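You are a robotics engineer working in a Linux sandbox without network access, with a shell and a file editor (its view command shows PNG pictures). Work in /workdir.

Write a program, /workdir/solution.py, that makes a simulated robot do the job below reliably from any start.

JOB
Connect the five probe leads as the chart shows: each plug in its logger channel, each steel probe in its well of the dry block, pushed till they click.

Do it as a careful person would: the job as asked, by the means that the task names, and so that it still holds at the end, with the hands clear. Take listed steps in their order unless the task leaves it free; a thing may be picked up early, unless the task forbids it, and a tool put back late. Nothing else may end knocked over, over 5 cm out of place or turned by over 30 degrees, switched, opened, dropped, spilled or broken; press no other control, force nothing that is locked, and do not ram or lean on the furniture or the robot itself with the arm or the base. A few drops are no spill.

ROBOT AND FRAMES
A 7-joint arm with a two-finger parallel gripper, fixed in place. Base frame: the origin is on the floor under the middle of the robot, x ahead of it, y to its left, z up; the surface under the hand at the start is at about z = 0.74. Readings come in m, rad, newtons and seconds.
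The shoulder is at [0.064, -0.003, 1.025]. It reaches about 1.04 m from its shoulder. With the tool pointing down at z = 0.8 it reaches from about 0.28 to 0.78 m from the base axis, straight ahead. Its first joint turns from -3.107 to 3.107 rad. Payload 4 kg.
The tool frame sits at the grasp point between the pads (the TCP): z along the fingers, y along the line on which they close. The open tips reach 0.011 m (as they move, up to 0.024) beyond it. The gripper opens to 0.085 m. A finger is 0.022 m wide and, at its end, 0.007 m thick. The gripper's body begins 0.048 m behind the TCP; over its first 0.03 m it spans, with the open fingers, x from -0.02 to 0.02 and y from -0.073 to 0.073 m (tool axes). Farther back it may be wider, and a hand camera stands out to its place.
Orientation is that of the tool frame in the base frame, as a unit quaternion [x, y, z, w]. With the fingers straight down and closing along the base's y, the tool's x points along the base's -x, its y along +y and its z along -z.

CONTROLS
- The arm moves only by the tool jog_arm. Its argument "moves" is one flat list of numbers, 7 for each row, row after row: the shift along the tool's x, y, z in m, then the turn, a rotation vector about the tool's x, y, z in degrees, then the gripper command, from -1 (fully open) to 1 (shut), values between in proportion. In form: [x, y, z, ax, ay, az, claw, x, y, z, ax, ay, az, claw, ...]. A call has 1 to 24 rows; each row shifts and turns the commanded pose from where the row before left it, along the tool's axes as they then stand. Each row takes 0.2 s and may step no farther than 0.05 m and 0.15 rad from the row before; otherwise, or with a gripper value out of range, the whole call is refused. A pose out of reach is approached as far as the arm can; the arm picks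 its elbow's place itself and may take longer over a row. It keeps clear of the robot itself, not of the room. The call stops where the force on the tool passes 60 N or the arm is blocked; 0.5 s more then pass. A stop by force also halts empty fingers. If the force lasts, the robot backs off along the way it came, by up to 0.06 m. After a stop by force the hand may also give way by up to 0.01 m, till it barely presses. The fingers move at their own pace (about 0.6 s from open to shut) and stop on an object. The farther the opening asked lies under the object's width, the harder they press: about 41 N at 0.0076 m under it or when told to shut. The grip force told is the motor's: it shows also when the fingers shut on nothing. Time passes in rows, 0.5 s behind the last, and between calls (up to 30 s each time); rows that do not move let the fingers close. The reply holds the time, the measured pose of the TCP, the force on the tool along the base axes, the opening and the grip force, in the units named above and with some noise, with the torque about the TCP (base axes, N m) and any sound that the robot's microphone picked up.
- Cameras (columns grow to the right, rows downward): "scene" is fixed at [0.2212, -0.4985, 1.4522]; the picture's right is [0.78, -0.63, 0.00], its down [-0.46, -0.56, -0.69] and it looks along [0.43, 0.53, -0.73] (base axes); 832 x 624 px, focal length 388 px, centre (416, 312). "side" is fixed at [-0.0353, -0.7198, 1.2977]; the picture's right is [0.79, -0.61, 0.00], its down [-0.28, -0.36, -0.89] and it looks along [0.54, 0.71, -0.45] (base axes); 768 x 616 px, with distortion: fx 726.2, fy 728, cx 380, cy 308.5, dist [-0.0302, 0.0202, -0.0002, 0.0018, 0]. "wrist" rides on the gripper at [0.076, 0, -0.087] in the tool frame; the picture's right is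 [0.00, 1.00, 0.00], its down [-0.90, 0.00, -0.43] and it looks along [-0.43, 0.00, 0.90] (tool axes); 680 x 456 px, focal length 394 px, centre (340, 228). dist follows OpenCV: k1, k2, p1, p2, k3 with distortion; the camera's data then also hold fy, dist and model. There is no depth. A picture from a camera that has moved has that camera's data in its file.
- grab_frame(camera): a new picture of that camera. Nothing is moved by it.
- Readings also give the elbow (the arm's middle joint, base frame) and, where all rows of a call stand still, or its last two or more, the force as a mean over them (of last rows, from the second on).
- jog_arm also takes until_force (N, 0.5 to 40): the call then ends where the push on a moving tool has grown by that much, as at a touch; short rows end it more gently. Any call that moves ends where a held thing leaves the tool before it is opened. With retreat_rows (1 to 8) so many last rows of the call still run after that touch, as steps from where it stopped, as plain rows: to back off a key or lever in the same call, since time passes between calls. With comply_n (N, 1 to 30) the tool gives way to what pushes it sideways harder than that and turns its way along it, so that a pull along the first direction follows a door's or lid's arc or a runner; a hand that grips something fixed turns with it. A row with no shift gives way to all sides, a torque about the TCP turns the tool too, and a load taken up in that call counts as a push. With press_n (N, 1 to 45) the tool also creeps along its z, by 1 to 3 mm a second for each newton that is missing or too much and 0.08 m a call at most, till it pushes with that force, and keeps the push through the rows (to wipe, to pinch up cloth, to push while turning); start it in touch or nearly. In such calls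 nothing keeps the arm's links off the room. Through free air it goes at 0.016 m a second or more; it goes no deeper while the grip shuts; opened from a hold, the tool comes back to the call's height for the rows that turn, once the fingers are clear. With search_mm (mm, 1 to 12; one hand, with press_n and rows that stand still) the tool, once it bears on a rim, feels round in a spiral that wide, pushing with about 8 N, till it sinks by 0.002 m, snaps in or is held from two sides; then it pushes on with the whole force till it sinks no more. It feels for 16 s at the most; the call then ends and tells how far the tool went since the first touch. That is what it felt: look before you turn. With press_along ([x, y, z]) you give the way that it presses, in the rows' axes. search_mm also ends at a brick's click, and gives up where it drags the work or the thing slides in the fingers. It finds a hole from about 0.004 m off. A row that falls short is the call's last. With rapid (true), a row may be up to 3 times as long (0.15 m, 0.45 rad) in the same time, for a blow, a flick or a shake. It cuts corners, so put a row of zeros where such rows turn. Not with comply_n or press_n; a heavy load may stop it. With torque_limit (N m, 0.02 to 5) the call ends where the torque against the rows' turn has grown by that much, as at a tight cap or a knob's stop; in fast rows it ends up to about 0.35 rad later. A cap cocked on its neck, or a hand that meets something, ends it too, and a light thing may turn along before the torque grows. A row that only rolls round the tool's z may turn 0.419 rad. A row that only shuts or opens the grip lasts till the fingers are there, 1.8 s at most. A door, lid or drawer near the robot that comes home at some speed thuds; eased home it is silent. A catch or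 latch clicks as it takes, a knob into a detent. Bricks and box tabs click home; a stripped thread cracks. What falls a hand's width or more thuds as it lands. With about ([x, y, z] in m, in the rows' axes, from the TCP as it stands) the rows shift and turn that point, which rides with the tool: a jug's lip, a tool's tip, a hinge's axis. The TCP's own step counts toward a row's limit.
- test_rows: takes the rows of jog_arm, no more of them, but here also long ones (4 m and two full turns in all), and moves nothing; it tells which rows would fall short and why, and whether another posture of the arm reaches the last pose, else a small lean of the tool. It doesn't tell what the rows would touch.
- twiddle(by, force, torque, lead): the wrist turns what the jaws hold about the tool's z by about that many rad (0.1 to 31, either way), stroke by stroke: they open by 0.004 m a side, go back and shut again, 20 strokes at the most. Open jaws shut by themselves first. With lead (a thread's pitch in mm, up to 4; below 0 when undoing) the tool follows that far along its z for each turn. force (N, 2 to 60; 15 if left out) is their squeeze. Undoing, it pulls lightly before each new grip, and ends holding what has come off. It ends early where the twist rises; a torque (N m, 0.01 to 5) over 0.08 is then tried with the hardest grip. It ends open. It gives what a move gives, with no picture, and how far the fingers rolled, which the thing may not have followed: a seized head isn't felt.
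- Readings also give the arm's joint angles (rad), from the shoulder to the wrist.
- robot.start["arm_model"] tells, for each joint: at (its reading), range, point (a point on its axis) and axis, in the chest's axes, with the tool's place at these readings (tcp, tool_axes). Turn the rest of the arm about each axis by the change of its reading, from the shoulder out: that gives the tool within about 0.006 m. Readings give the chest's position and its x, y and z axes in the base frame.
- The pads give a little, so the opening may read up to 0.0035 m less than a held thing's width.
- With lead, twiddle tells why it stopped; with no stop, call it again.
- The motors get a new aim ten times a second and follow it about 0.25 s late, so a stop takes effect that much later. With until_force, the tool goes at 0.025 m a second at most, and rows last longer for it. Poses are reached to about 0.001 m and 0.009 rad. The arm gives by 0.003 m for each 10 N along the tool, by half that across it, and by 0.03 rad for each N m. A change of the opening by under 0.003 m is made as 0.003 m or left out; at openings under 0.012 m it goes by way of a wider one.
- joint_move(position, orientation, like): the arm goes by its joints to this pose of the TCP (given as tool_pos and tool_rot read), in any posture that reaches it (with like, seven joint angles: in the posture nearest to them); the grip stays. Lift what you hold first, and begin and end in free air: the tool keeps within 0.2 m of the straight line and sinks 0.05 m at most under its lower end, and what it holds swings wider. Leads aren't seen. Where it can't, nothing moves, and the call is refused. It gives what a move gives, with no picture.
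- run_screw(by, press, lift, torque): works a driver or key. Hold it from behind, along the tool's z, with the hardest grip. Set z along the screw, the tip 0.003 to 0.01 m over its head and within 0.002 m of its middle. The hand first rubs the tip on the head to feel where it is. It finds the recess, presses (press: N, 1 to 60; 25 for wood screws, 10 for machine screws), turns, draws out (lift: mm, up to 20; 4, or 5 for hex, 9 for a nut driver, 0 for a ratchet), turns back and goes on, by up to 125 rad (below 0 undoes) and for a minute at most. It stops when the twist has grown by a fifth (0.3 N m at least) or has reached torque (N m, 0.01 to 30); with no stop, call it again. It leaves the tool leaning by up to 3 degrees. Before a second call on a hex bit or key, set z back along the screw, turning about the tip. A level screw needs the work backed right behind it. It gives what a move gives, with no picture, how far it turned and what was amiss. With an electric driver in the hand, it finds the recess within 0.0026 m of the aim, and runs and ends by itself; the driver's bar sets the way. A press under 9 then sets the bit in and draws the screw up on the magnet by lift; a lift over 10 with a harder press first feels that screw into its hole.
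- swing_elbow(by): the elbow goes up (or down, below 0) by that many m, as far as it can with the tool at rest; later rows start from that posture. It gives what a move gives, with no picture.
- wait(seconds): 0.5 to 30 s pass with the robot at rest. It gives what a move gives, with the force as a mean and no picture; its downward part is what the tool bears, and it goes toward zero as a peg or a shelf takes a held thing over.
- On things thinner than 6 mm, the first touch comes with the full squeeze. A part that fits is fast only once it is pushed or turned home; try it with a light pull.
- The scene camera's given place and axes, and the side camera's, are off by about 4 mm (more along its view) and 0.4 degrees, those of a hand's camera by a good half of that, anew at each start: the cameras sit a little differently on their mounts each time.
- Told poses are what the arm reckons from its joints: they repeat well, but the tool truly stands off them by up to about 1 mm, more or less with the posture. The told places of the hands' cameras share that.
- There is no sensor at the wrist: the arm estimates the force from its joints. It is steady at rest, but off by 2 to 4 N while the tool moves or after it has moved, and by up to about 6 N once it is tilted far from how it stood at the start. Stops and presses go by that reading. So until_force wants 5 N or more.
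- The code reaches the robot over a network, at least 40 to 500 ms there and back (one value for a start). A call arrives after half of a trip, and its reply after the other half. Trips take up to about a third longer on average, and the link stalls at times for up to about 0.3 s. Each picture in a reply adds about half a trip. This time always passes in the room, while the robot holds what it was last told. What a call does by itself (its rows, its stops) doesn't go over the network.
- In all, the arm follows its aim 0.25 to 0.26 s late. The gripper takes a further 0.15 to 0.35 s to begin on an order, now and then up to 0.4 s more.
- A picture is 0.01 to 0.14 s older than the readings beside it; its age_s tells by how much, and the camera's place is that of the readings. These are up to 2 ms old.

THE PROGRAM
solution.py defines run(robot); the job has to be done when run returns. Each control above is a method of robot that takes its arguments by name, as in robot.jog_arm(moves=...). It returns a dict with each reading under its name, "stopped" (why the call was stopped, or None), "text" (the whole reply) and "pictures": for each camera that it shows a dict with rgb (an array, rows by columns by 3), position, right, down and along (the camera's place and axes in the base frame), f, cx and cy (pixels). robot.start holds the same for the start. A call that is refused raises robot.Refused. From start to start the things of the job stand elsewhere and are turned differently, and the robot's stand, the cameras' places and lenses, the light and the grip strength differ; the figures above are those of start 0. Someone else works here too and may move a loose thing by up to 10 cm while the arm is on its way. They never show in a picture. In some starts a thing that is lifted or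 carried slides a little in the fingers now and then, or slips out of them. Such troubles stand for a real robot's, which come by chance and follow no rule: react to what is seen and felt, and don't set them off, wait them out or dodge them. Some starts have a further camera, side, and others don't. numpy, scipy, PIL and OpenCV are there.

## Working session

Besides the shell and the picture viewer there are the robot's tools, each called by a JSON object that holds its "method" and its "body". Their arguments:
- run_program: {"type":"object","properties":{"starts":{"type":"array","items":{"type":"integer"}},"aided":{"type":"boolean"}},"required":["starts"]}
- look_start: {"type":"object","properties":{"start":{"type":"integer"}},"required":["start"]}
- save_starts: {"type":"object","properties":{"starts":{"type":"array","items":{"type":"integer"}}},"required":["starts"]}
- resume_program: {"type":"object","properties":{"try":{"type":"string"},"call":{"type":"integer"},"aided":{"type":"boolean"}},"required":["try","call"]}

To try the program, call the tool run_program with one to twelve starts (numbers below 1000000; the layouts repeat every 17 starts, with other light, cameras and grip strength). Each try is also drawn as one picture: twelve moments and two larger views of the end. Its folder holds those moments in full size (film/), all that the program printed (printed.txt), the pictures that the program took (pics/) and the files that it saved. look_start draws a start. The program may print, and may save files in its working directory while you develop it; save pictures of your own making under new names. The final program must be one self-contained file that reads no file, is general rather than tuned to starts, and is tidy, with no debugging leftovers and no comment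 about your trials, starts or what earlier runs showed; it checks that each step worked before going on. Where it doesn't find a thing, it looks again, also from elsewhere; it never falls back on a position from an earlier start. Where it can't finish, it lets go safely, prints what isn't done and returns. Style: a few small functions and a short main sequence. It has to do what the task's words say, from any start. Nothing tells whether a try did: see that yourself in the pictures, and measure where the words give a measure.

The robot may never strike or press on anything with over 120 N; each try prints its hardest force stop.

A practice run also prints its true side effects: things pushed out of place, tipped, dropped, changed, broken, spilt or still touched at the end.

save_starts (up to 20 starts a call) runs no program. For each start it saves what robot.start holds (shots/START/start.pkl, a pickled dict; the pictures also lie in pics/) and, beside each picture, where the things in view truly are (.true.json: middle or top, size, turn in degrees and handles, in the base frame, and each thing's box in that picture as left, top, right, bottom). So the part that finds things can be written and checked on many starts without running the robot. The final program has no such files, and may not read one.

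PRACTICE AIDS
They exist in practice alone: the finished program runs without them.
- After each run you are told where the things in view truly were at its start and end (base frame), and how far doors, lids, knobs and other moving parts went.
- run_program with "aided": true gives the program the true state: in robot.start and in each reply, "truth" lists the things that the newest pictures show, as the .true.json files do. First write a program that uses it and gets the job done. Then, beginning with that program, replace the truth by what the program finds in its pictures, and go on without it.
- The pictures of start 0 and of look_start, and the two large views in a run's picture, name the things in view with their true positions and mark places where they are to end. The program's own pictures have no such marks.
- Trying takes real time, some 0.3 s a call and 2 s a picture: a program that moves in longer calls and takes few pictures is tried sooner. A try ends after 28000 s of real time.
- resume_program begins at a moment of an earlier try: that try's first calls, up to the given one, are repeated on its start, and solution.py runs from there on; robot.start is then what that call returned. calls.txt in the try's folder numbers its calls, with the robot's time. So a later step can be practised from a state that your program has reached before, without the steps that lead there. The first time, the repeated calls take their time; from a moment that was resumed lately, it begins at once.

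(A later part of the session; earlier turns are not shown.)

```bash
cd /workdir; wc -l src/*; cat src/a_base.py src/a_hand.py src/b_view.py
```

```text
   91 src/a_base.py
   27 src/a_hand.py
  110 src/b_view.py
  136 src/c_boxes.py
   75 src/d_ends.py
   70 src/e_chart.py
  154 src/f_arm.py
  153 src/g_bench.py
   67 src/g_hold.py
  110 src/h_grasp.py
   70 src/i_carry.py
  127 src/j_seat.py
   89 src/k_main.py
 1279 total
"""Connects five probe leads: each plug to its logger channel, each probe to its dry block well.

The hand camera finds the two boxes and the lead ends. An end is gripped by its barrel from above, with the
camera on the cable side, so that pin and socket can both be seen between the fingers.
Lengths are in metres and angles in radians.
"""
from contextlib import suppress
from dataclasses import dataclass, replace
from functools import cache
from itertools import permutations, product

import cv2
import numpy as np
from scipy.ndimage import map_coordinates
from scipy.optimize import least_squares, minimize
from scipy.spatial.transform import Rotation

TABLE = 0.74
UP = np.array([0.0, 0.0, 1.0])
COLOURS = ("red", "yellow", "green", "blue", "white")
OTHER = {"plug": "probe", "probe": "plug"}

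BARREL_LENGTH, BARREL_RADIUS, BOOT_LENGTH, PIN_RADIUS = 0.030, 0.007, 0.010, 0.003
PIN_LENGTH = {"plug": 0.010, "probe": 0.040}
RIMS = ((-0.0407, 0.00175), (-0.0306, 0.0035), (-0.0005, 0.007))

LABELS = {"plug": "12345", "probe": "ABCDE"}
BOX_WIDTH, BOX_DEPTH = 0.2, 0.1
BOX_HEIGHT = {"plug": 0.087, "probe": 0.102}
SOCKET_Z, SOCKET_PITCH, SOCKET_RADIUS = TABLE + 0.042, 0.04, 0.0032

CHART_WIDTH, CHART_HEIGHT, CHART_FOOT, CHART_SLOPE = 0.42, 0.30, 0.006, np.radians(60)
CHART_ROWS, CHART_COLUMN, BAR_LENGTH = 0.222 - 0.03 * np.arange(5), 0.137, 0.193

CLEAR_HEIGHT, HANG_HEIGHT = TABLE + 0.31, TABLE + 0.62
HANG_OFFSET = 0.06
GRIP_BEHIND, GRIP_TILT, GRIP_OPENING = 0.02, 0.14, 0.024

CAMERA_PLACE = np.array([0.0755, 0.0, -0.0868])
CAMERA_AXES = np.array([[0.0, 1.0, 0.0], [-0.90283, 0.0, -0.43], [-0.43, 0.0, 0.90283]])


# ---------------------------------------------------------------- geometry

def unit(v):
    return v / np.linalg.norm(v, axis=-1, keepdims=True)


def heading(yaw, pitch=0.0):
    return np.array([np.cos(yaw) * np.cos(pitch), np.sin(yaw) * np.cos(pitch), np.sin(pitch)])


def left_of(yaw):
    return heading(yaw + np.pi / 2)


def yaw_of(v):
    return np.arctan2(v[1], v[0])


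def nearest_turn(angle, to):
    return to + (angle - to + np.pi) % (2 * np.pi) - np.pi


def at_height(point, z):
    return np.concatenate([np.asarray(point)[..., :2], np.full(np.shape(point)[:-1] + (1,), z)], axis=-1)


def flat_distance(a, b):
    return np.linalg.norm((np.asarray(a) - b)[..., :2], axis=-1)


def sample(image, uv):
    return map_coordinates(image, [uv[..., 1], uv[..., 0]], order=1, mode="nearest")


def blur(image, sigma):
    return cv2.GaussianBlur(image, (0, 0), sigma)


def ramp(x, low, high):
    return np.clip((x - low) / (high - low), 0, 1)


def climb(score, start, steps):
    """The nearby maximum of score, and the score there."""
    start, steps = np.asarray(start, float), np.asarray(steps, float)
    simplex = np.vstack([np.zeros(len(steps)), np.eye(len(steps))])
    best = minimize(lambda u: -score(start + u * steps), simplex[0], method="Nelder-Mead",
                    options={"initial_simplex": simplex, "xatol": 0.02, "fatol": 1e-4})
    return start + best.x * steps, -best.fun
# ---------------------------------------------------------------- the hand's shape

def finger_reach(opening):
    return np.interp(opening, [0.026, 0.055, 0.085], [0.024, 0.020, 0.011])


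def hand_parts(opening):
    """The hand as convex parts in the tool frame, each given by two level rectangles (x0, x1, y0, y1, z)."""
    gap, tip, knuckle = opening / 2, finger_reach(opening), np.interp(opening, [0.024, 0.085], [0.065, 0.074])
    finger = [[(-0.011, 0.011, gap, gap + 0.007, tip), (-0.012, 0.012, gap, gap + 0.014, tip - 0.039)],
              [(-0.02, 0.02, gap + 0.002, gap + 0.014, tip - 0.039), (-0.02, 0.02, 0.005, 0.02, -0.08)],
              [(-0.014, 0.014, gap + 0.003, gap + 0.029, tip - 0.044), (-0.014, 0.014, 0.02, knuckle, -0.065)],
              [(-0.02, 0.02, 0.02, knuckle, -0.065), (-0.038, 0.038, 0, 0.05, -0.095)]]
    body = [[(-0.038, 0.038, -0.038, 0.038, -0.095), (-0.048, 0.048, -0.048, 0.048, -0.3)],
            [(-0.057, -0.035, -0.017, 0.017, z) for z in (-0.082, -0.115)],
            [(0.063, 0.098, -0.017, 0.017, z) for z in (-0.082, -0.118)],
            [(0.035, 0.08, -0.045, 0.045, z) for z in (-0.135, -0.165)]]
    parts = np.array([[[(x, y, r[4]) for x, y in ((r[0], r[2]), (r[1], r[2]), (r[1], r[3]), (r[0], r[3]))] for r in part]
                      for part in finger + finger + body])
    parts[:len(finger), ..., 1] *= -1
    return parts


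def hand_points(opening):
    """Points along the edges of the hand's parts, in the tool frame."""
    rings = np.linspace(*hand_parts(opening).swapaxes(0, 1), 6)
    return np.linspace(rings, np.roll(rings, 1, axis=2), 3, endpoint=False).reshape(-1, 3)
# ---------------------------------------------------------------- pictures

@dataclass
class Lens:
    """What is learnt about the hand camera: its shift and turn on the mount, and the colour of the table in it."""
    mount: np.ndarray
    table_colour: np.ndarray


class View:
    """A picture of the hand camera, with the tool's pose."""
    HUES = {"red": (30, 18), "yellow": (76, 14), "green": (168, 25), "blue": (256, 11)}

    def __init__(self, picture, lens, opening):
        self.rgb = picture["rgb"].astype(np.float32)
        self.grey = self.rgb.mean(axis=2)
        self.f, self.centre = picture["f"], np.array([picture["cx"], picture["cy"]]) - 0.5
        told = np.array([picture["right"], picture["down"], picture["along"]])
        self.tool_axes = Rotation.from_matrix(told.T @ CAMERA_AXES).as_matrix()
        self.tool_place = picture["position"] - self.tool_axes @ CAMERA_PLACE
        self.opening = opening
        self.use(lens)
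        self.clear_of_fingers = cv2.erode(self.clear_of([]), np.ones((7, 7)))

    def use(self, lens):
        self.lens, self.masks = lens, {}
        self.place = self.from_tool(CAMERA_PLACE + lens.mount[:3])
        self.axes = Rotation.from_rotvec(lens.mount[3:]).as_matrix() @ CAMERA_AXES @ self.tool_axes.T
        return self

    def from_tool(self, points):
        return self.tool_place + points @ self.tool_axes.T

    def project(self, points):
        q = (points - self.place) @ self.axes.T
        return q[..., :2] / np.maximum(q[..., 2:], 1e-3) * self.f + self.centre

    def ray(self, uv):
        xy = (np.asarray(uv, float) - self.centre) / self.f
        return np.concatenate([xy, np.ones_like(xy[..., :1])], axis=-1) @ self.axes

    def on_level(self, uv, z):
        ray = self.ray(uv)
        return self.place + ray * (z - self.place[2]) / np.minimum(ray[..., 2:], -1e-3)

    def pixels_per_metre(self, point):
        return self.f / ((point - self.place) @ self.axes[2])

    def contains(self, uv, margin=0):
        return np.all((uv >= margin) & (uv <= np.array(self.grey.shape[::-1]) - 1 - margin), axis=-1)

    def warp(self, image, points):
        """The image's values at a grid of points in the room; zero outside the picture."""
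        uv = self.project(points).astype(np.float32)
        return cv2.remap(image, uv[..., 0], uv[..., 1], cv2.INTER_LINEAR)

    def clear_of(self, solids):
        """1 where the picture shows neither the fingers nor one of the solids (each given by its corners)."""
        clear = np.ones(self.grey.shape, np.uint8)
        for corners in [*self.from_tool(hand_parts(self.opening)[:8].reshape(-1, 8, 3)), *solids]:
            ahead = np.linspace(corners[:, None], corners, 12).reshape(-1, 3)
            ahead = ahead[(ahead - self.place) @ self.axes[2] > 0.01]
            if len(ahead):
                cv2.fillConvexPoly(clear, cv2.convexHull(np.int32(self.project(ahead))), 0)
        return cv2.erode(clear, np.ones((7, 7)))

    def hue_and_saturation(self):
        if "hue" not in self.masks:
            r, g, b = np.moveaxis(blur(self.rgb, 0.7) / self.lens.table_colour.astype(np.float32), 2, 0)
            u, v = r - g, (r + g - 2 * b) / 3 ** 0.5
            self.masks["hue"] = np.degrees(np.arctan2(v, u)), np.hypot(u, v) / (r + g + b + 0.15)
        return self.masks["hue"]

    def mask(self, colour):
        """How much each pixel shows that colour, from 0 to 1. White is what stands out narrow, bright and pale."""
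        if colour not in self.masks:
            hue, saturation = self.hue_and_saturation()
            if colour == "white":
                size = int(0.026 * self.f / (self.place[2] - TABLE)) * 2 + 1
                ground = np.float32(cv2.medianBlur(np.uint8(self.grey), size))
                bright = ramp(blur(self.grey, 0.7), 1.05 * ground + 5, np.minimum(1.4 * ground, 215 + ground / 6) + 7)
                self.masks[colour] = bright * ramp(saturation, 0.14, 0.09)
            else:
                middle, width = self.HUES[colour]
                off = np.abs((hue - middle + 180) % 360 - 180)
                self.masks[colour] = ramp(saturation, 0.06, 0.22) * ramp(off, width + 5, width - 5)
        return self.masks[colour]

    def clutter(self, colour):
        """How much each pixel shows a lead of another colour."""
        return np.max([self.mask(other) for other in COLOURS if other != colour], axis=0)

    def table_likeness(self):
        if "table" not in self.masks:
            ratios = blur(self.rgb, 1.5) / self.lens.table_colour.astype(np.float32)
            self.masks["table"] = ramp(self.hue_and_saturation()[1], 0.09, 0.04) * ramp(ratios.mean(axis=2), 0.45, 0.75)
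        return self.masks["table"]


def table_colour(views):
    """The typical colour of the greyish, well lit pixels."""
    rgb = np.vstack([blur(v.rgb, 2)[:270:4, ::4].reshape(-1, 3) for v in views])
    grey = rgb.mean(axis=1)
    return np.median(rgb[(grey > 75) & (grey < 190) & (np.ptp(rgb, axis=1) < 0.35 * grey)], axis=0)


def grid(origin, across, along, half_across, half_along, step):
    """Points in rows and columns round origin; columns run across."""
    a, b = (np.arange(-round(h / step), round(h / step) + 1) * step for h in (half_across, half_along))
    return origin + a[None, :, None] * across + b[:, None, None] * along
```

```bash
cd /workdir; cat src/f_arm.py src/g_bench.py src/g_hold.py
```

```text
# ---------------------------------------------------------------- the arm

@dataclass
class Pose:
    """The tool: its -x points along yaw, tilt leans the fingers that way and roll turns them about that line."""
    place: np.ndarray
    yaw: float
    tilt: float = 0.0
    roll: float = 0.0

    @staticmethod
    def of(place, axes, near):
        yaw, roll, lean_back = Rotation.from_matrix(axes * [-1, 1, -1]).as_euler("ZXY")
        return Pose(place, nearest_turn(yaw, near), -lean_back, roll)

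    @property
    def axes(self):
        return Rotation.from_euler("ZXY", [self.yaw, self.roll, -self.tilt]).as_matrix() * [-1, 1, -1]

    def shifted(self, by):
        return replace(self, place=self.place + by)

    def at_height(self, z):
        return replace(self, place=at_height(self.place, z))

    def from_tool(self, points):
        return self.place + points @ self.axes.T


class Mishap(Exception):
    """A step did not work."""


class Arm:
    """The robot's controls in terms of poses. Yaw is counted on through full turns, as the last joint is."""
    UPPER_ARM, FOREARM, WRIST_TO_TOOL = 0.4208, 0.3143, 0.3095

    def __init__(self, robot):
        self.robot, self.reading, self.claw, self.snaps = robot, robot.start, -1.0, 0
        self.shoulder = robot.start["chest position"] + at_height(robot.start["arm_model"]["point"][0], 0)

    @property
    def pose(self):
        place, axes = np.array(self.reading["tool_pos"]), Rotation.from_quat(self.reading["tool_rot"]).as_matrix()
        return Pose.of(place, axes, self.azimuth(place) + self.reading["joint angles"][6] - np.pi)

    @property
    def force(self):
        return np.array(self.reading["wrist_force"])

    @property
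    def opening(self):
        return self.reading["opening"]

    def azimuth(self, place):
        return yaw_of(place - self.shoulder)

    def polar(self, radius, azimuth, z):
        return at_height(self.shoulder + radius * heading(azimuth), z)

    def reaches(self, pose):
        """Whether the wrist is within reach, and its bend within range, with the elbow up."""
        fingers = pose.axes[:, 2]
        wrist = pose.place - self.WRIST_TO_TOOL * fingers - self.shoulder
        span = np.linalg.norm(wrist)
        if not 0.255 < span < 0.722:
            return False
        elbow = np.arccos((span ** 2 + self.FOREARM ** 2 - self.UPPER_ARM ** 2) / (2 * span * self.FOREARM))
        return heading(yaw_of(wrist), np.arcsin(wrist[2] / span) - elbow) @ fingers > np.cos(1.85)

    def leaned(self, pose):
        """The pose, with the fingers leaning away from the shoulder as little as brings it within reach."""
        for lean in np.arange(0, 1.1, 0.02):
            axes = Rotation.from_rotvec(-lean * left_of(self.azimuth(pose.place))).as_matrix() @ pose.axes
            if self.reaches(Pose.of(pose.place, axes, pose.yaw)):
                return Pose.of(pose.place, axes, pose.yaw)
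        return pose

    def wound(self, pose, near=None):
        """The pose with the count of turns that suits the last joint, and if that allows, is close to near."""
        def cost(yaw):
            last_joint = yaw - self.azimuth(pose.place) + np.pi
            return 8 * max(abs(last_joint) - 2.9, 0) + 0.4 * abs(yaw - (self.pose.yaw if near is None else near))

        return replace(pose, yaw=min(pose.yaw + 2 * np.pi * np.arange(-3, 4), key=cost))

    def eased(self, yaw, place):
        """The yaw closest to this one and to the present one that leaves the last joint well inside its range."""
        return np.clip(nearest_turn(yaw, self.pose.yaw), self.azimuth(place) - 2 * np.pi + 0.4, self.azimuth(place) - 0.4)

    def between(self, start, goal, step, swing=False):
        """Poses a row apart from start to goal: along a straight line, or swinging round the shoulder."""
        ends = np.array([[*p.place, p.yaw, p.tilt, p.roll, flat_distance(p.place, self.shoulder), self.azimuth(p.place)]
                         for p in (start, goal)])
        change = ends[1] - ends[0]
        length = np.linalg.norm([change[2], change[6], change[7] * ends[:, 6].max()] if swing else change[:3])
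        count = int(max(length / step, np.abs(change[3:6]).sum() / 0.14)) + 1
        return [Pose(self.polar(v[6], v[7], v[2]) if swing else v[:3], *v[3:6])
                for v in np.linspace(*ends, count + 1)[1:]]

    def jog(self, rows, **options):
        """Runs the rows; False if they were stopped."""
        for first in range(0, len(rows), 24):
            moves = [value for row in rows[first:first + 24] for value in (*map(float, row), self.claw)]
            self.reading = self.robot.jog_arm(moves=moves, **options)
            self.snaps += "snap" in str(self.reading.get("heard"))
            if self.reading["stopped"]:
                return False
        return True

    def go(self, *goals, step=0.045, **options):
        """Goes straight through the goals; False if it was stopped."""
        poses = [self.pose]
        for goal in goals:
            poses += self.between(poses[-1], goal, step)
        return self.jog([[*(b.place - a.place) @ a.axes, *Rotation.from_matrix(a.axes.T @ b.axes).as_rotvec(degrees=True)]
                         for a, b in zip(poses, poses[1:])], **options)

    def fly(self, *goals, step=0.04, swing=False):
        """Goes through free air, leaning where the reach asks for it."""
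        poses = [self.pose]
        for goal in goals:
            poses += self.between(poses[-1], goal, step, swing)
        if not self.go(*map(self.leaned, poses[1:])):
            raise Mishap(f"the arm was stopped on its way ({self.reading['stopped']})")

    def travel(self, goal):
        """Goes up over everything on the table, round to the goal and down to it."""
        height = max(goal.place[2], CLEAR_HEIGHT)
        if self.pose.place[2] < CLEAR_HEIGHT - 0.01:
            self.fly(self.pose.at_height(CLEAR_HEIGHT))
        self.fly(goal.at_height(height), goal, swing=True)

    def take_stance(self):
        """Brings the arm into the posture that all later moves start from: elbow up, hand high."""
        self.fly(self.pose.at_height(max(self.pose.place[2], TABLE + 0.38)))
        for azimuth in np.clip(self.azimuth(self.pose.place), -0.6, 1.1) + np.array([0, -0.4, 0.4, -0.8]):
            pose = Pose(self.polar(0.35, azimuth, TABLE + 0.38), azimuth - 0.5)
            with suppress(self.robot.Refused):
                self.reading = self.robot.joint_move(position=pose.place.tolist(), like=[azimuth, 0.1, 0, 1.7, 0, 1.3, 2.6],
                                                     orientation=Rotation.from_matrix(pose.axes).as_quat().tolist())
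                return

    def settle(self, goal):
        for _ in range(3):
            if np.abs(self.pose.place - goal.place).max() > 0.0005:
                self.go(goal)

    def open_to(self, width):
        self.claw = 1 - 2 * float(width) / 0.085
        self.jog([np.zeros(6)])

    def view(self, lens):
        return View(self.robot.grab_frame(camera="wrist")["pictures"]["wrist"], lens, self.opening)
# ---------------------------------------------------------------- looking over the bench

class Bench:
    """What has been found on the table, and which ends are seated so far."""

    def __init__(self):
        self.lens = Lens(np.zeros(6), np.ones(3))
        self.boxes, self.chart, self.wiring, self.edge = {}, None, {}, None
        self.seated, self.views, self.misses = set(), [], []

    @property
    def facing(self):
        return yaw_of(sum(heading(box.yaw) for box in self.boxes.values()))

    def at(self, left, behind, z=TABLE):
        """A place reckoned from the middle between the two rows of sockets."""
        middle = np.mean([box.middle for box in self.boxes.values()], axis=0)
        return at_height(middle + np.multiply.outer(left, left_of(self.facing)) + np.multiply.outer(behind, heading(self.facing)), z)

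    def socket(self, colour, kind):
        return self.boxes[kind].socket(self.wiring[colour, kind])

    def solids(self):
        return [thing.corners() for thing in (*self.boxes.values(), self.chart)]

    def clearance(self, points):
        return np.min([thing.distance(points) for thing in (*self.boxes.values(), self.chart)], axis=0)

    def inside_edge(self, points):
        place, yaw = self.edge
        return (points - place) @ heading(yaw)

    def aside(self, points):
        return np.abs((points - self.at(0, 0)) @ left_of(self.facing))

    def on_table(self, points):
        return (np.abs(self.inside_edge(points) - 0.28) < 0.3) & (self.aside(points) < 0.65)


def look_at(arm, bench, point, height, yaw=None):
    """A view from that height with the point in the part of the picture above the fingers."""
    yaw = arm.eased(arm.azimuth(point) if yaw is None else yaw, point)
    place = point + heading(yaw) * (CAMERA_PLACE[0] - 0.25 * (height - CAMERA_PLACE[2] - point[2]))
    arm.travel(Pose(arm.polar(max(flat_distance(place, arm.shoulder), 0.28), arm.azimuth(place), height), yaw))
    return arm.view(bench.lens)


def find_box(arm, views, takes):
    """The box that the views show best, or None."""
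    places = [at_height(view.on_level(view.centre - [0, 70], TABLE + BOX_HEIGHT[takes]), SOCKET_Z) for view in views]
    likeness, box = max((find_top(view, Box(takes, place, arm.azimuth(place)), 0.25, 1.2) for view, place in zip(views, places)),
                        key=lambda found: found[0])
    return box if likeness > 0.5 else None


def check_box(arm, bench, takes):
    """Notes where a box stands now; returns a near view of it."""
    for height, left in ((0.25, 0), (0.27, 0.04), (0.4, 0), (0.25, 0), (0.27, -0.04), (0.45, 0.1), (0.25, 0)):
        before = bench.boxes[takes]
        view = look_at(arm, bench, before.middle + left * left_of(before.yaw), TABLE + height, before.yaw)
        likeness, box = find_top(view, before, 0.13, 0.6)
        if likeness > 0.5:
            bench.boxes[takes] = box
            if height < 0.3 and flat_distance(box.middle, before.middle) < 0.02:
                return view
    raise Mishap(f"the box for the {takes}s was lost from sight")


def face_views(arm, bench, box):
    """Views of a box's sockets from in front, at two heights."""
    views = []
    for ahead, height in ((0.07, 0.26), (0.05, 0.16)):
        place = at_height(box.middle - ahead * heading(box.yaw), TABLE + height)
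        (arm.fly if views else arm.travel)(Pose(place, arm.eased(box.yaw, place), 0.1))
        views.append(arm.view(bench.lens))
    return views


def find_boxes(arm, bench):
    """Finds both boxes, and from their sockets how the camera sits on its mount."""
    views = []
    for radius, first in ((0.38, 1.1), (0.55, 1.1), (0.3, 0.75), (0.47, 1.45)):
        views += [look_at(arm, bench, arm.polar(radius, first - turn, TABLE), TABLE + 0.38) for turn in (0, 0.7, 1.4)]
        bench.boxes = {takes: bench.boxes.get(takes) or find_box(arm, views[-3:], takes) for takes in OTHER}
        if all(bench.boxes.values()):
            break
    else:
        raise Mishap("the logger and the dry block were not both found")
    bench.lens.table_colour = table_colour(views)
    for takes in ("probe", "plug"):
        views += [check_box(arm, bench, takes), *face_views(arm, bench, bench.boxes[takes])]
    boxes = list(bench.boxes.values())
    for reach in (0.007, 0.003):
        boxes, bench.lens = adjust(boxes, [sightings(views, box, reach) for box in boxes], bench.lens)
        views = [view.use(bench.lens) for view in views]
    bench.boxes = {box.takes: box for box in boxes}


def study_chart(arm, bench):
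    for left, behind, height in ((0, 0, 0.33), (0, 0.04, 0.38), (0.07, -0.03, 0.33), (-0.07, -0.03, 0.33),
                                 (0.14, 0, 0.38), (-0.14, 0, 0.38), (0, -0.06, 0.42)):
        yaw = min(bench.facing, arm.azimuth(bench.at(left, behind)) - 0.1)
        place = bench.at(left, behind, TABLE + height) + (bench.facing - yaw) * 0.25 * left_of(yaw)
        arm.travel(arm.wound(Pose(place, yaw, 0.62)))
        found = read_chart(arm.view(bench.lens))
        if found:
            bench.chart, bench.wiring = found
            return
    raise Mishap("the chart could not be read")


def top_view(bench, views, image_of, points):
    """The mean, over the views that show each point, of what image_of makes of them; NaN where none does."""
    weights = [view.warp(np.float32(view.clear_of(bench.solids())), points)
               / np.linalg.norm(points - view.place, axis=-1) ** 4 for view in views]
    total = sum(weights)
    return sum(w * view.warp(image_of(view), points) for w, view in zip(weights, views)) / np.where(total, total, np.nan)


def find_front_edge(bench):
    """The line in front of the boxes where the table's colour ends: a place on it and the way inward."""
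    best = (-np.inf, None)
    for yaw in bench.facing + np.radians(np.arange(-20, 21, 2)):
        points = grid(bench.at(0, -0.2), left_of(yaw), heading(yaw), 0.45, 0.15, 0.005)
        likeness = top_view(bench, bench.views, View.table_likeness, points)
        steps = np.nansum(likeness[4:] - likeness[:-4], axis=1)
        best = max(best, (steps.max(), (points[steps.argmax() + 3, 90], yaw)), key=lambda found: found[0])
    return best[1]


def survey(arm, bench, wider=False):
    """Takes new views of the table beside and in front of the boxes."""
    stations = [(0.36, 0.1), (0.33, -0.08), (0, -0.1), (-0.33, -0.08), (-0.36, 0.1)]
    if wider:
        stations = [(0.4, 0.25), (0.5, 0.05), (0.2, 0.1), (0.15, -0.12), (-0.15, -0.12), (-0.2, 0.1), (-0.5, 0.05), (-0.4, 0.25)]
    if (arm.pose.place - bench.at(0, 0)) @ left_of(bench.facing) < 0:
        stations.reverse()
    arm.open_to(0.085)
    bench.views = bench.views * wider + [look_at(arm, bench, bench.at(*station), CLEAR_HEIGHT) for station in stations]
    bench.edge = bench.edge or find_front_edge(bench)


def loose_ends(bench, colour, views):
    """The ends of that lead that lie on the table, the clearest first."""
    groups = []
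    found = [end for view in views for end in find_ends(view, colour, view.clear_of(bench.solids()))]
    for end in sorted(found, key=lambda e: -e.quality):
        group = next((g for g in groups if flat_distance(g[0].middle, end.middle) < 0.013), None)
        if group:
            group.append(end)
        elif bench.on_table(end.middle) and bench.clearance(end.middle) > 0:
            groups.append([end])
    return sorted((replace(g[0], quality=sum(e.quality for e in g)) for g in groups), key=lambda e: -e.quality)
# ---------------------------------------------------------------- an end in the fingers

@dataclass
class Hold:
    """An end in the fingers: the front of its barrel in the tool frame, and the tool's tilt at which it lies level."""
    colour: str
    kind: str
    front: np.ndarray
    tilt: float

    def pose_for(self, tip, yaw, tilt, roll=0.0):
        """The tool's pose that puts the pin's tip at that place."""
        pose = Pose(np.zeros(3), yaw, tilt, roll)
        return replace(pose, place=tip - pose.from_tool(self.point(PIN_LENGTH[self.kind], 0)))

    def point(self, ahead, out, turn=0.0):
        """In the tool frame: ahead of the barrel's front, and out from its axis at that turn from the top."""
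        forward, left, up = Pose(np.zeros(3), 0, self.tilt).axes
        ahead, out, turn = (np.asarray(x)[..., None] for x in (ahead, out, turn))
        return self.front + ahead * forward + out * (np.cos(turn) * up + np.sin(turn) * left)


def long_pin_edges(view, hold):
    """How clearly two edges, a pin's width apart, show where only a probe's pin reaches."""
    points = view.from_tool(hold.point(np.arange(0.016, 0.03, 0.0005)[:, None], np.arange(-18, 19) * PIN_RADIUS / 10, np.pi / 2))
    light = view.warp(np.log(view.rgb + 10), points)
    edges = np.linalg.norm(np.median(light[:, 3:] - light[:, :-3], axis=0), axis=1)
    return np.minimum(edges[2:12], cv2.dilate(edges, np.ones((3, 1))).ravel()[22:32]).max()


def unrolled(view, hold, image, aheads, radius):
    """The image along the top of the held end: a row for each of aheads."""
    return view.warp(image, view.from_tool(hold.point(aheads[:, None], radius, np.linspace(-0.85, 0.85, 15))))


def peak(values):
    """The index of the maximum, with its fraction."""
    top = np.clip(values.argmax(), 1, len(values) - 2)
    before, middle, after = values[top - 1:top + 2]
    return top + np.clip((before - after) / min(2 * (before - 2 * middle + after), -1e-9), -1, 1)


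def measure_hold(view, hold):
    """The hold as the picture shows it, from the two edges of the black boot and the front of the barrel."""
    step = 0.00025
    aheads = np.arange(-0.012, 0.012, step)
    light = np.log(view.rgb.max(axis=2) + 10)
    rear, neck = (np.gradient(blur(unrolled(view, hold, light, aheads + ahead, radius), 1.2).mean(axis=1))
                  for ahead, radius in RIMS[:2])
    boot = np.argmax(cv2.dilate(neck, np.ones((13, 1))).ravel() - rear)
    near = np.abs(np.arange(len(aheads)) - boot) <= 7
    tint = view.grey if hold.colour == "white" else view.mask(hold.colour) * np.ptp(view.rgb, axis=2)
    fall, change = (np.gradient(blur(unrolled(view, hold, image, aheads + RIMS[2][0], RIMS[2][1]), 1.2), axis=0)
                    for image in (tint, view.rgb))
    nose = np.abs(np.arange(len(aheads)) - np.median(fall, axis=1).argmin()) <= 5
    edges = [peak(-rear * near), peak(neck * near), peak(np.median(np.linalg.norm(change, axis=2), axis=1) * nose)]
    rims = np.array(RIMS).T
    rows = view.project(view.from_tool(hold.point(rims[0] + aheads[0] + np.array(edges) * step, rims[1])))[:, 1]

    def changed(x):
        turned = replace(hold, tilt=hold.tilt + x[2])
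        return replace(turned, front=hold.front + hold.point(-GRIP_BEHIND, 0) - turned.point(-GRIP_BEHIND, 0) + [x[0], 0, x[1]])

    def misses(x):
        return np.r_[(view.project(view.from_tool(changed(x).point(*rims)))[:, 1] - rows) / 0.5, x / [0.002, 0.001, 0.1]]

    return changed(least_squares(misses, np.zeros(3), x_scale=0.001).x)
```

```bash
cd /workdir; cat src/h_grasp.py src/i_carry.py
```

```text
# ---------------------------------------------------------------- taking hold

@dataclass
class Grasp:
    """A way to take an end. It is direct if the end, held so, can go into its socket."""
    end: End
    pose: Pose
    direct: bool
    cost: float


def grip_pose(end, behind, turn, tilt, roll):
    """The fingers astride the barrel with their tips just above the table, and how far along them the barrel lies."""
    pose = Pose(np.zeros(3), end.yaw + turn, tilt, roll)
    point = end.middle - heading(end.yaw) * (behind - BARREL_LENGTH / 2)
    depth = (BARREL_RADIUS - 0.001 + pose.from_tool(hand_points(GRIP_OPENING))[:, 2].min()) / pose.axes[2, 2]
    return replace(pose, place=point - depth * pose.axes[:, 2]), depth


def crowding(bench, views, end):
    """For each place to grip at, counted back from the barrel's front: how much of the fingers' room cables take up."""
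    points = end.patch(0.019, 0.03)
    others, own = (np.nan_to_num(top_view(bench, views, image_of, points))
                   for image_of in (lambda view: view.clutter(end.colour), lambda view: view.mask(end.colour)))
    aside = np.abs(np.arange(-19, 20))
    taken = np.maximum(others, own * (aside > 12))[:, aside > 8].mean(axis=1)
    return {behind / 1000: taken[33 - behind:58 - behind].mean() for behind in (20, 25, 11, 4, 31)}


def plan_grasp(arm, bench, views, end):
    """The best way to take the end, or None. Places where a grasp has failed count against it."""
    hand, found = hand_points(GRIP_OPENING), []
    for (behind, crowded), turn, tilt, roll in product(crowding(bench, views, end).items(), (0, np.pi),
                                                       (GRIP_TILT, 0.25, 0.36, 0.48, 0, -0.15, -0.3, -0.45),
                                                       (0, 0.08, -0.08, 0.16, -0.16, 0.25, -0.25)):
        pose, depth = grip_pose(end, behind, turn, tilt, roll)
        if depth < 0.026 and arm.reaches(pose) and flat_distance(pose.place, arm.shoulder) > 0.18:
            room = bench.clearance(pose.from_tool(hand)).min()
            direct = turn == 0 and tilt >= GRIP_TILT and depth < 0.0225 and GRIP_BEHIND <= behind < 0.03
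            missed = sum(2 + 4 * (gap < 0.006) for gap in (flat_distance(pose.place, miss) for miss in bench.misses) if gap < 0.03)
            cost = (3 * (not direct) + 300 * abs(depth - 0.0195) + 100 * max(0.01 - room, 0) + 100 * abs(behind - GRIP_BEHIND)
                    + 80 * crowded + missed)
            found += [Grasp(end, pose, direct, cost)] * int(room > 0.003)
    best = min(found, key=lambda grasp: grasp.cost, default=None)
    return best and replace(best, pose=arm.wound(best.pose, arm.azimuth(best.pose.place) - np.pi))


def covering(bench, views, colour):
    """How clearly another lead lies across this one: its colour shows in a gap of this one's."""
    shifts = [np.int32(np.round(gap * heading(turn)[:2])) for turn in np.arange(8) * np.pi / 8 for gap in (4, 7, 10)]
    count = 0
    for view in views:
        own, other = view.mask(colour) * view.clear_of(bench.solids()), np.maximum(view.clutter(colour) - view.mask(colour), 0)
        between = np.max([np.minimum(np.roll(own, s, (0, 1)), np.roll(own, -s, (0, 1))) for s in shifts], axis=0)
        count += bench.on_table(view.on_level(np.argwhere(between * other > 0.25)[:, ::-1], TABLE)).sum()
    return count


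def look_closely(arm, bench, grasp):
    """The grasp planned anew from a view of the end from just above."""
    for _ in range(3):
        arm.travel(grasp.pose.shifted(0.11 * UP))
        view = arm.view(bench.lens)
        ends = find_ends(view, grasp.end.colour, view.clear_of(bench.solids()))
        end = min(ends, key=lambda e: flat_distance(e.middle, grasp.end.middle), default=None)
        anew = end and flat_distance(end.middle, grasp.end.middle) < 0.03 and plan_grasp(arm, bench, [view], end)
        if not anew:
            break
        if heading(anew.pose.yaw) @ heading(grasp.pose.yaw) > 0.95 and flat_distance(anew.pose.place, grasp.pose.place) < 0.02:
            return replace(anew, pose=replace(anew.pose, yaw=nearest_turn(anew.pose.yaw, grasp.pose.yaw)))
        grasp = anew
    bench.misses.append(grasp.pose.place)
    raise Mishap(f"an end of the {grasp.end.colour} lead cannot be taken where it was seen")


def check_held(arm):
    if abs(arm.opening - 2 * BARREL_RADIUS) > 0.002:
        raise Mishap("the fingers do not hold a barrel")


def take(arm, bench, grasp):
    """Closes the fingers on the end where it lies; returns the grasp as it was made."""
    arm.open_to(GRIP_OPENING)
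    grasp = look_closely(arm, bench, grasp)
    goal = grasp.pose
    bench.misses.append(goal.place)
    if arm.go(goal.shifted(0.016 * UP), step=0.01, until_force=9):
        arm.settle(goal.shifted(0.016 * UP))
        arm.go(goal, step=0.004, until_force=7)
    if arm.pose.place[2] > goal.place[2] + 0.003:
        raise Mishap(f"the fingers met something above the {grasp.end.colour} lead")
    arm.open_to(0)
    check_held(arm)
    bench.misses.pop()
    return replace(grasp, pose=arm.pose)


def lift(arm, bench, grasp):
    """Lifts the end and tells, unless the lead's other end is seated already, whether it is the plug or the probe."""
    end, taken = grasp.end, grasp.pose
    front = (end.middle + heading(end.yaw) * BARREL_LENGTH / 2 - taken.place) @ taken.axes * [1, 0, 1]
    kinds = [kind for kind in OTHER if (end.colour, kind) not in bench.seated]
    hold, edges = Hold(end.colour, kinds[0], front, taken.tilt), []
    arm.fly(taken.shifted(0.02 * UP), step=0.007)
    if len(kinds) == 1 or not grasp.direct:
        return hold
    for height in (0.03, 0.06, 0.1):
        arm.fly(taken.shifted(height * UP), step=0.015)
        edges.append(long_pin_edges(arm.view(bench.lens), hold))
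    return replace(hold, kind="probe" if np.median(edges) > 0.036 else "plug")
# ---------------------------------------------------------------- carrying

def free_spots(arm, bench, colour):
    """Places on the table in front of the boxes, and for each how bad it is for an end of that lead to lie there."""
    def taken_up(view):
        return np.maximum(view.clutter(colour), 0.3 * (1 - view.table_likeness()) * (1 - view.mask(colour)))

    points = grid(bench.at(0, -0.05), left_of(bench.facing), heading(bench.facing), 0.56, 0.2, 0.002)
    others = blur(np.nan_to_num(top_view(bench, bench.views, taken_up, points), nan=0.1), 14)[::5, ::5]
    points = points[::5, ::5]
    radius = flat_distance(points, arm.shoulder)
    behind = np.max([(points - box.middle) @ heading(box.yaw) for box in bench.boxes.values()], axis=0)
    too_far = [0.08 - bench.inside_edge(points), 0.1 - bench.clearance(points + 0.05 * UP), (behind + 0.02) / 4,
               (radius - 0.58) / 2, (0.3 - radius) / 2, bench.aside(points) - 0.44]
    return points.reshape(-1, 3), (25 * others + 40 * np.maximum(too_far, 0).sum(axis=0)).ravel()


def landing_spot(arm, bench, hold, free_end):
    """Where to lay the free end: clear of other things, and well within the cable's length of the socket."""
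    points, cost = free_spots(arm, bench, hold.colour)
    span = flat_distance(points, bench.socket(hold.colour, hold.kind))
    return points[np.argmin(cost + 60 * np.maximum(span - 0.32, 0) + 10 * np.maximum(0.22 - span, 0)
                            + flat_distance(points, free_end))]


def aiming_pose(arm, bench, hold):
    """Above and in front of the socket, from where the camera sees it beside the held end's cable."""
    box, index = bench.boxes[hold.kind], bench.wiring[hold.colour, hold.kind]
    socket = box.socket(index + (0.5 if index < 2 else -0.5))
    tip = socket + (PIN_LENGTH[hold.kind] - 0.04) * heading(box.yaw) + 0.115 * UP
    return arm.wound(hold.pose_for(tip, box.yaw, GRIP_TILT))


def carry_hanging(arm, bench, hold, free_end, spot):
    """Lifts the whole lead off the table, and lays its free end down at the spot on the way to the socket."""
    def over(point, yaw):
        yaw = np.clip(yaw, arm.azimuth(point) - 2 * np.pi + 0.5, arm.azimuth(point) - 0.5)
        return Pose(at_height(point + HANG_OFFSET * heading(yaw), HANG_HEIGHT), yaw, hold.tilt)

    goal = aiming_pose(arm, bench, hold)
    arm.fly(arm.pose.at_height(TABLE + 0.2), over(free_end, arm.pose.yaw), step=0.03)
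    check_held(arm)
    arm.fly(over(spot, goal.yaw), step=0.015, swing=True)
    check_held(arm)
    arm.fly(over(spot, goal.yaw).shifted(-0.15 * UP), step=0.015)
    check_held(arm)
    arm.fly(goal, step=0.025)


def carry_tethered(arm, anchor, goal):
    """Goes to the goal in an arch over the lead's other end, which keeps the cable slack and off the other leads."""
    def raised(pose):
        rise = np.sqrt(max(0.3 ** 2 - flat_distance(pose.place, anchor) ** 2, 0))
        return pose.at_height(max(anchor[2] + min(rise, 0.22), goal.place[2]))

    arm.fly(*map(raised, [arm.pose, *arm.between(arm.pose, goal, 0.025)]), goal, step=0.03)


def set_down(arm, bench, grasp, other_end):
    """Lays the held end at a free place, pointing away from the lead's other end; returns that place."""
    points, cost = free_spots(arm, bench, grasp.end.colour)
    span = flat_distance(points, other_end)
    spot = points[np.argmin(cost + flat_distance(points, arm.pose.place) + 60 * np.maximum(span - 0.34, 0)
                            + 20 * np.maximum(0.15 - span, 0))]
    yaw = yaw_of(spot - other_end) + grasp.pose.yaw - grasp.end.yaw
    goal = arm.wound(replace(grasp.pose, place=at_height(spot, grasp.pose.place[2] + 0.002), yaw=yaw))
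    carry_tethered(arm, other_end, goal.shifted(0.14 * UP))
    arm.go(goal, step=0.01, until_force=8)
    arm.open_to(GRIP_OPENING)
    return spot
```

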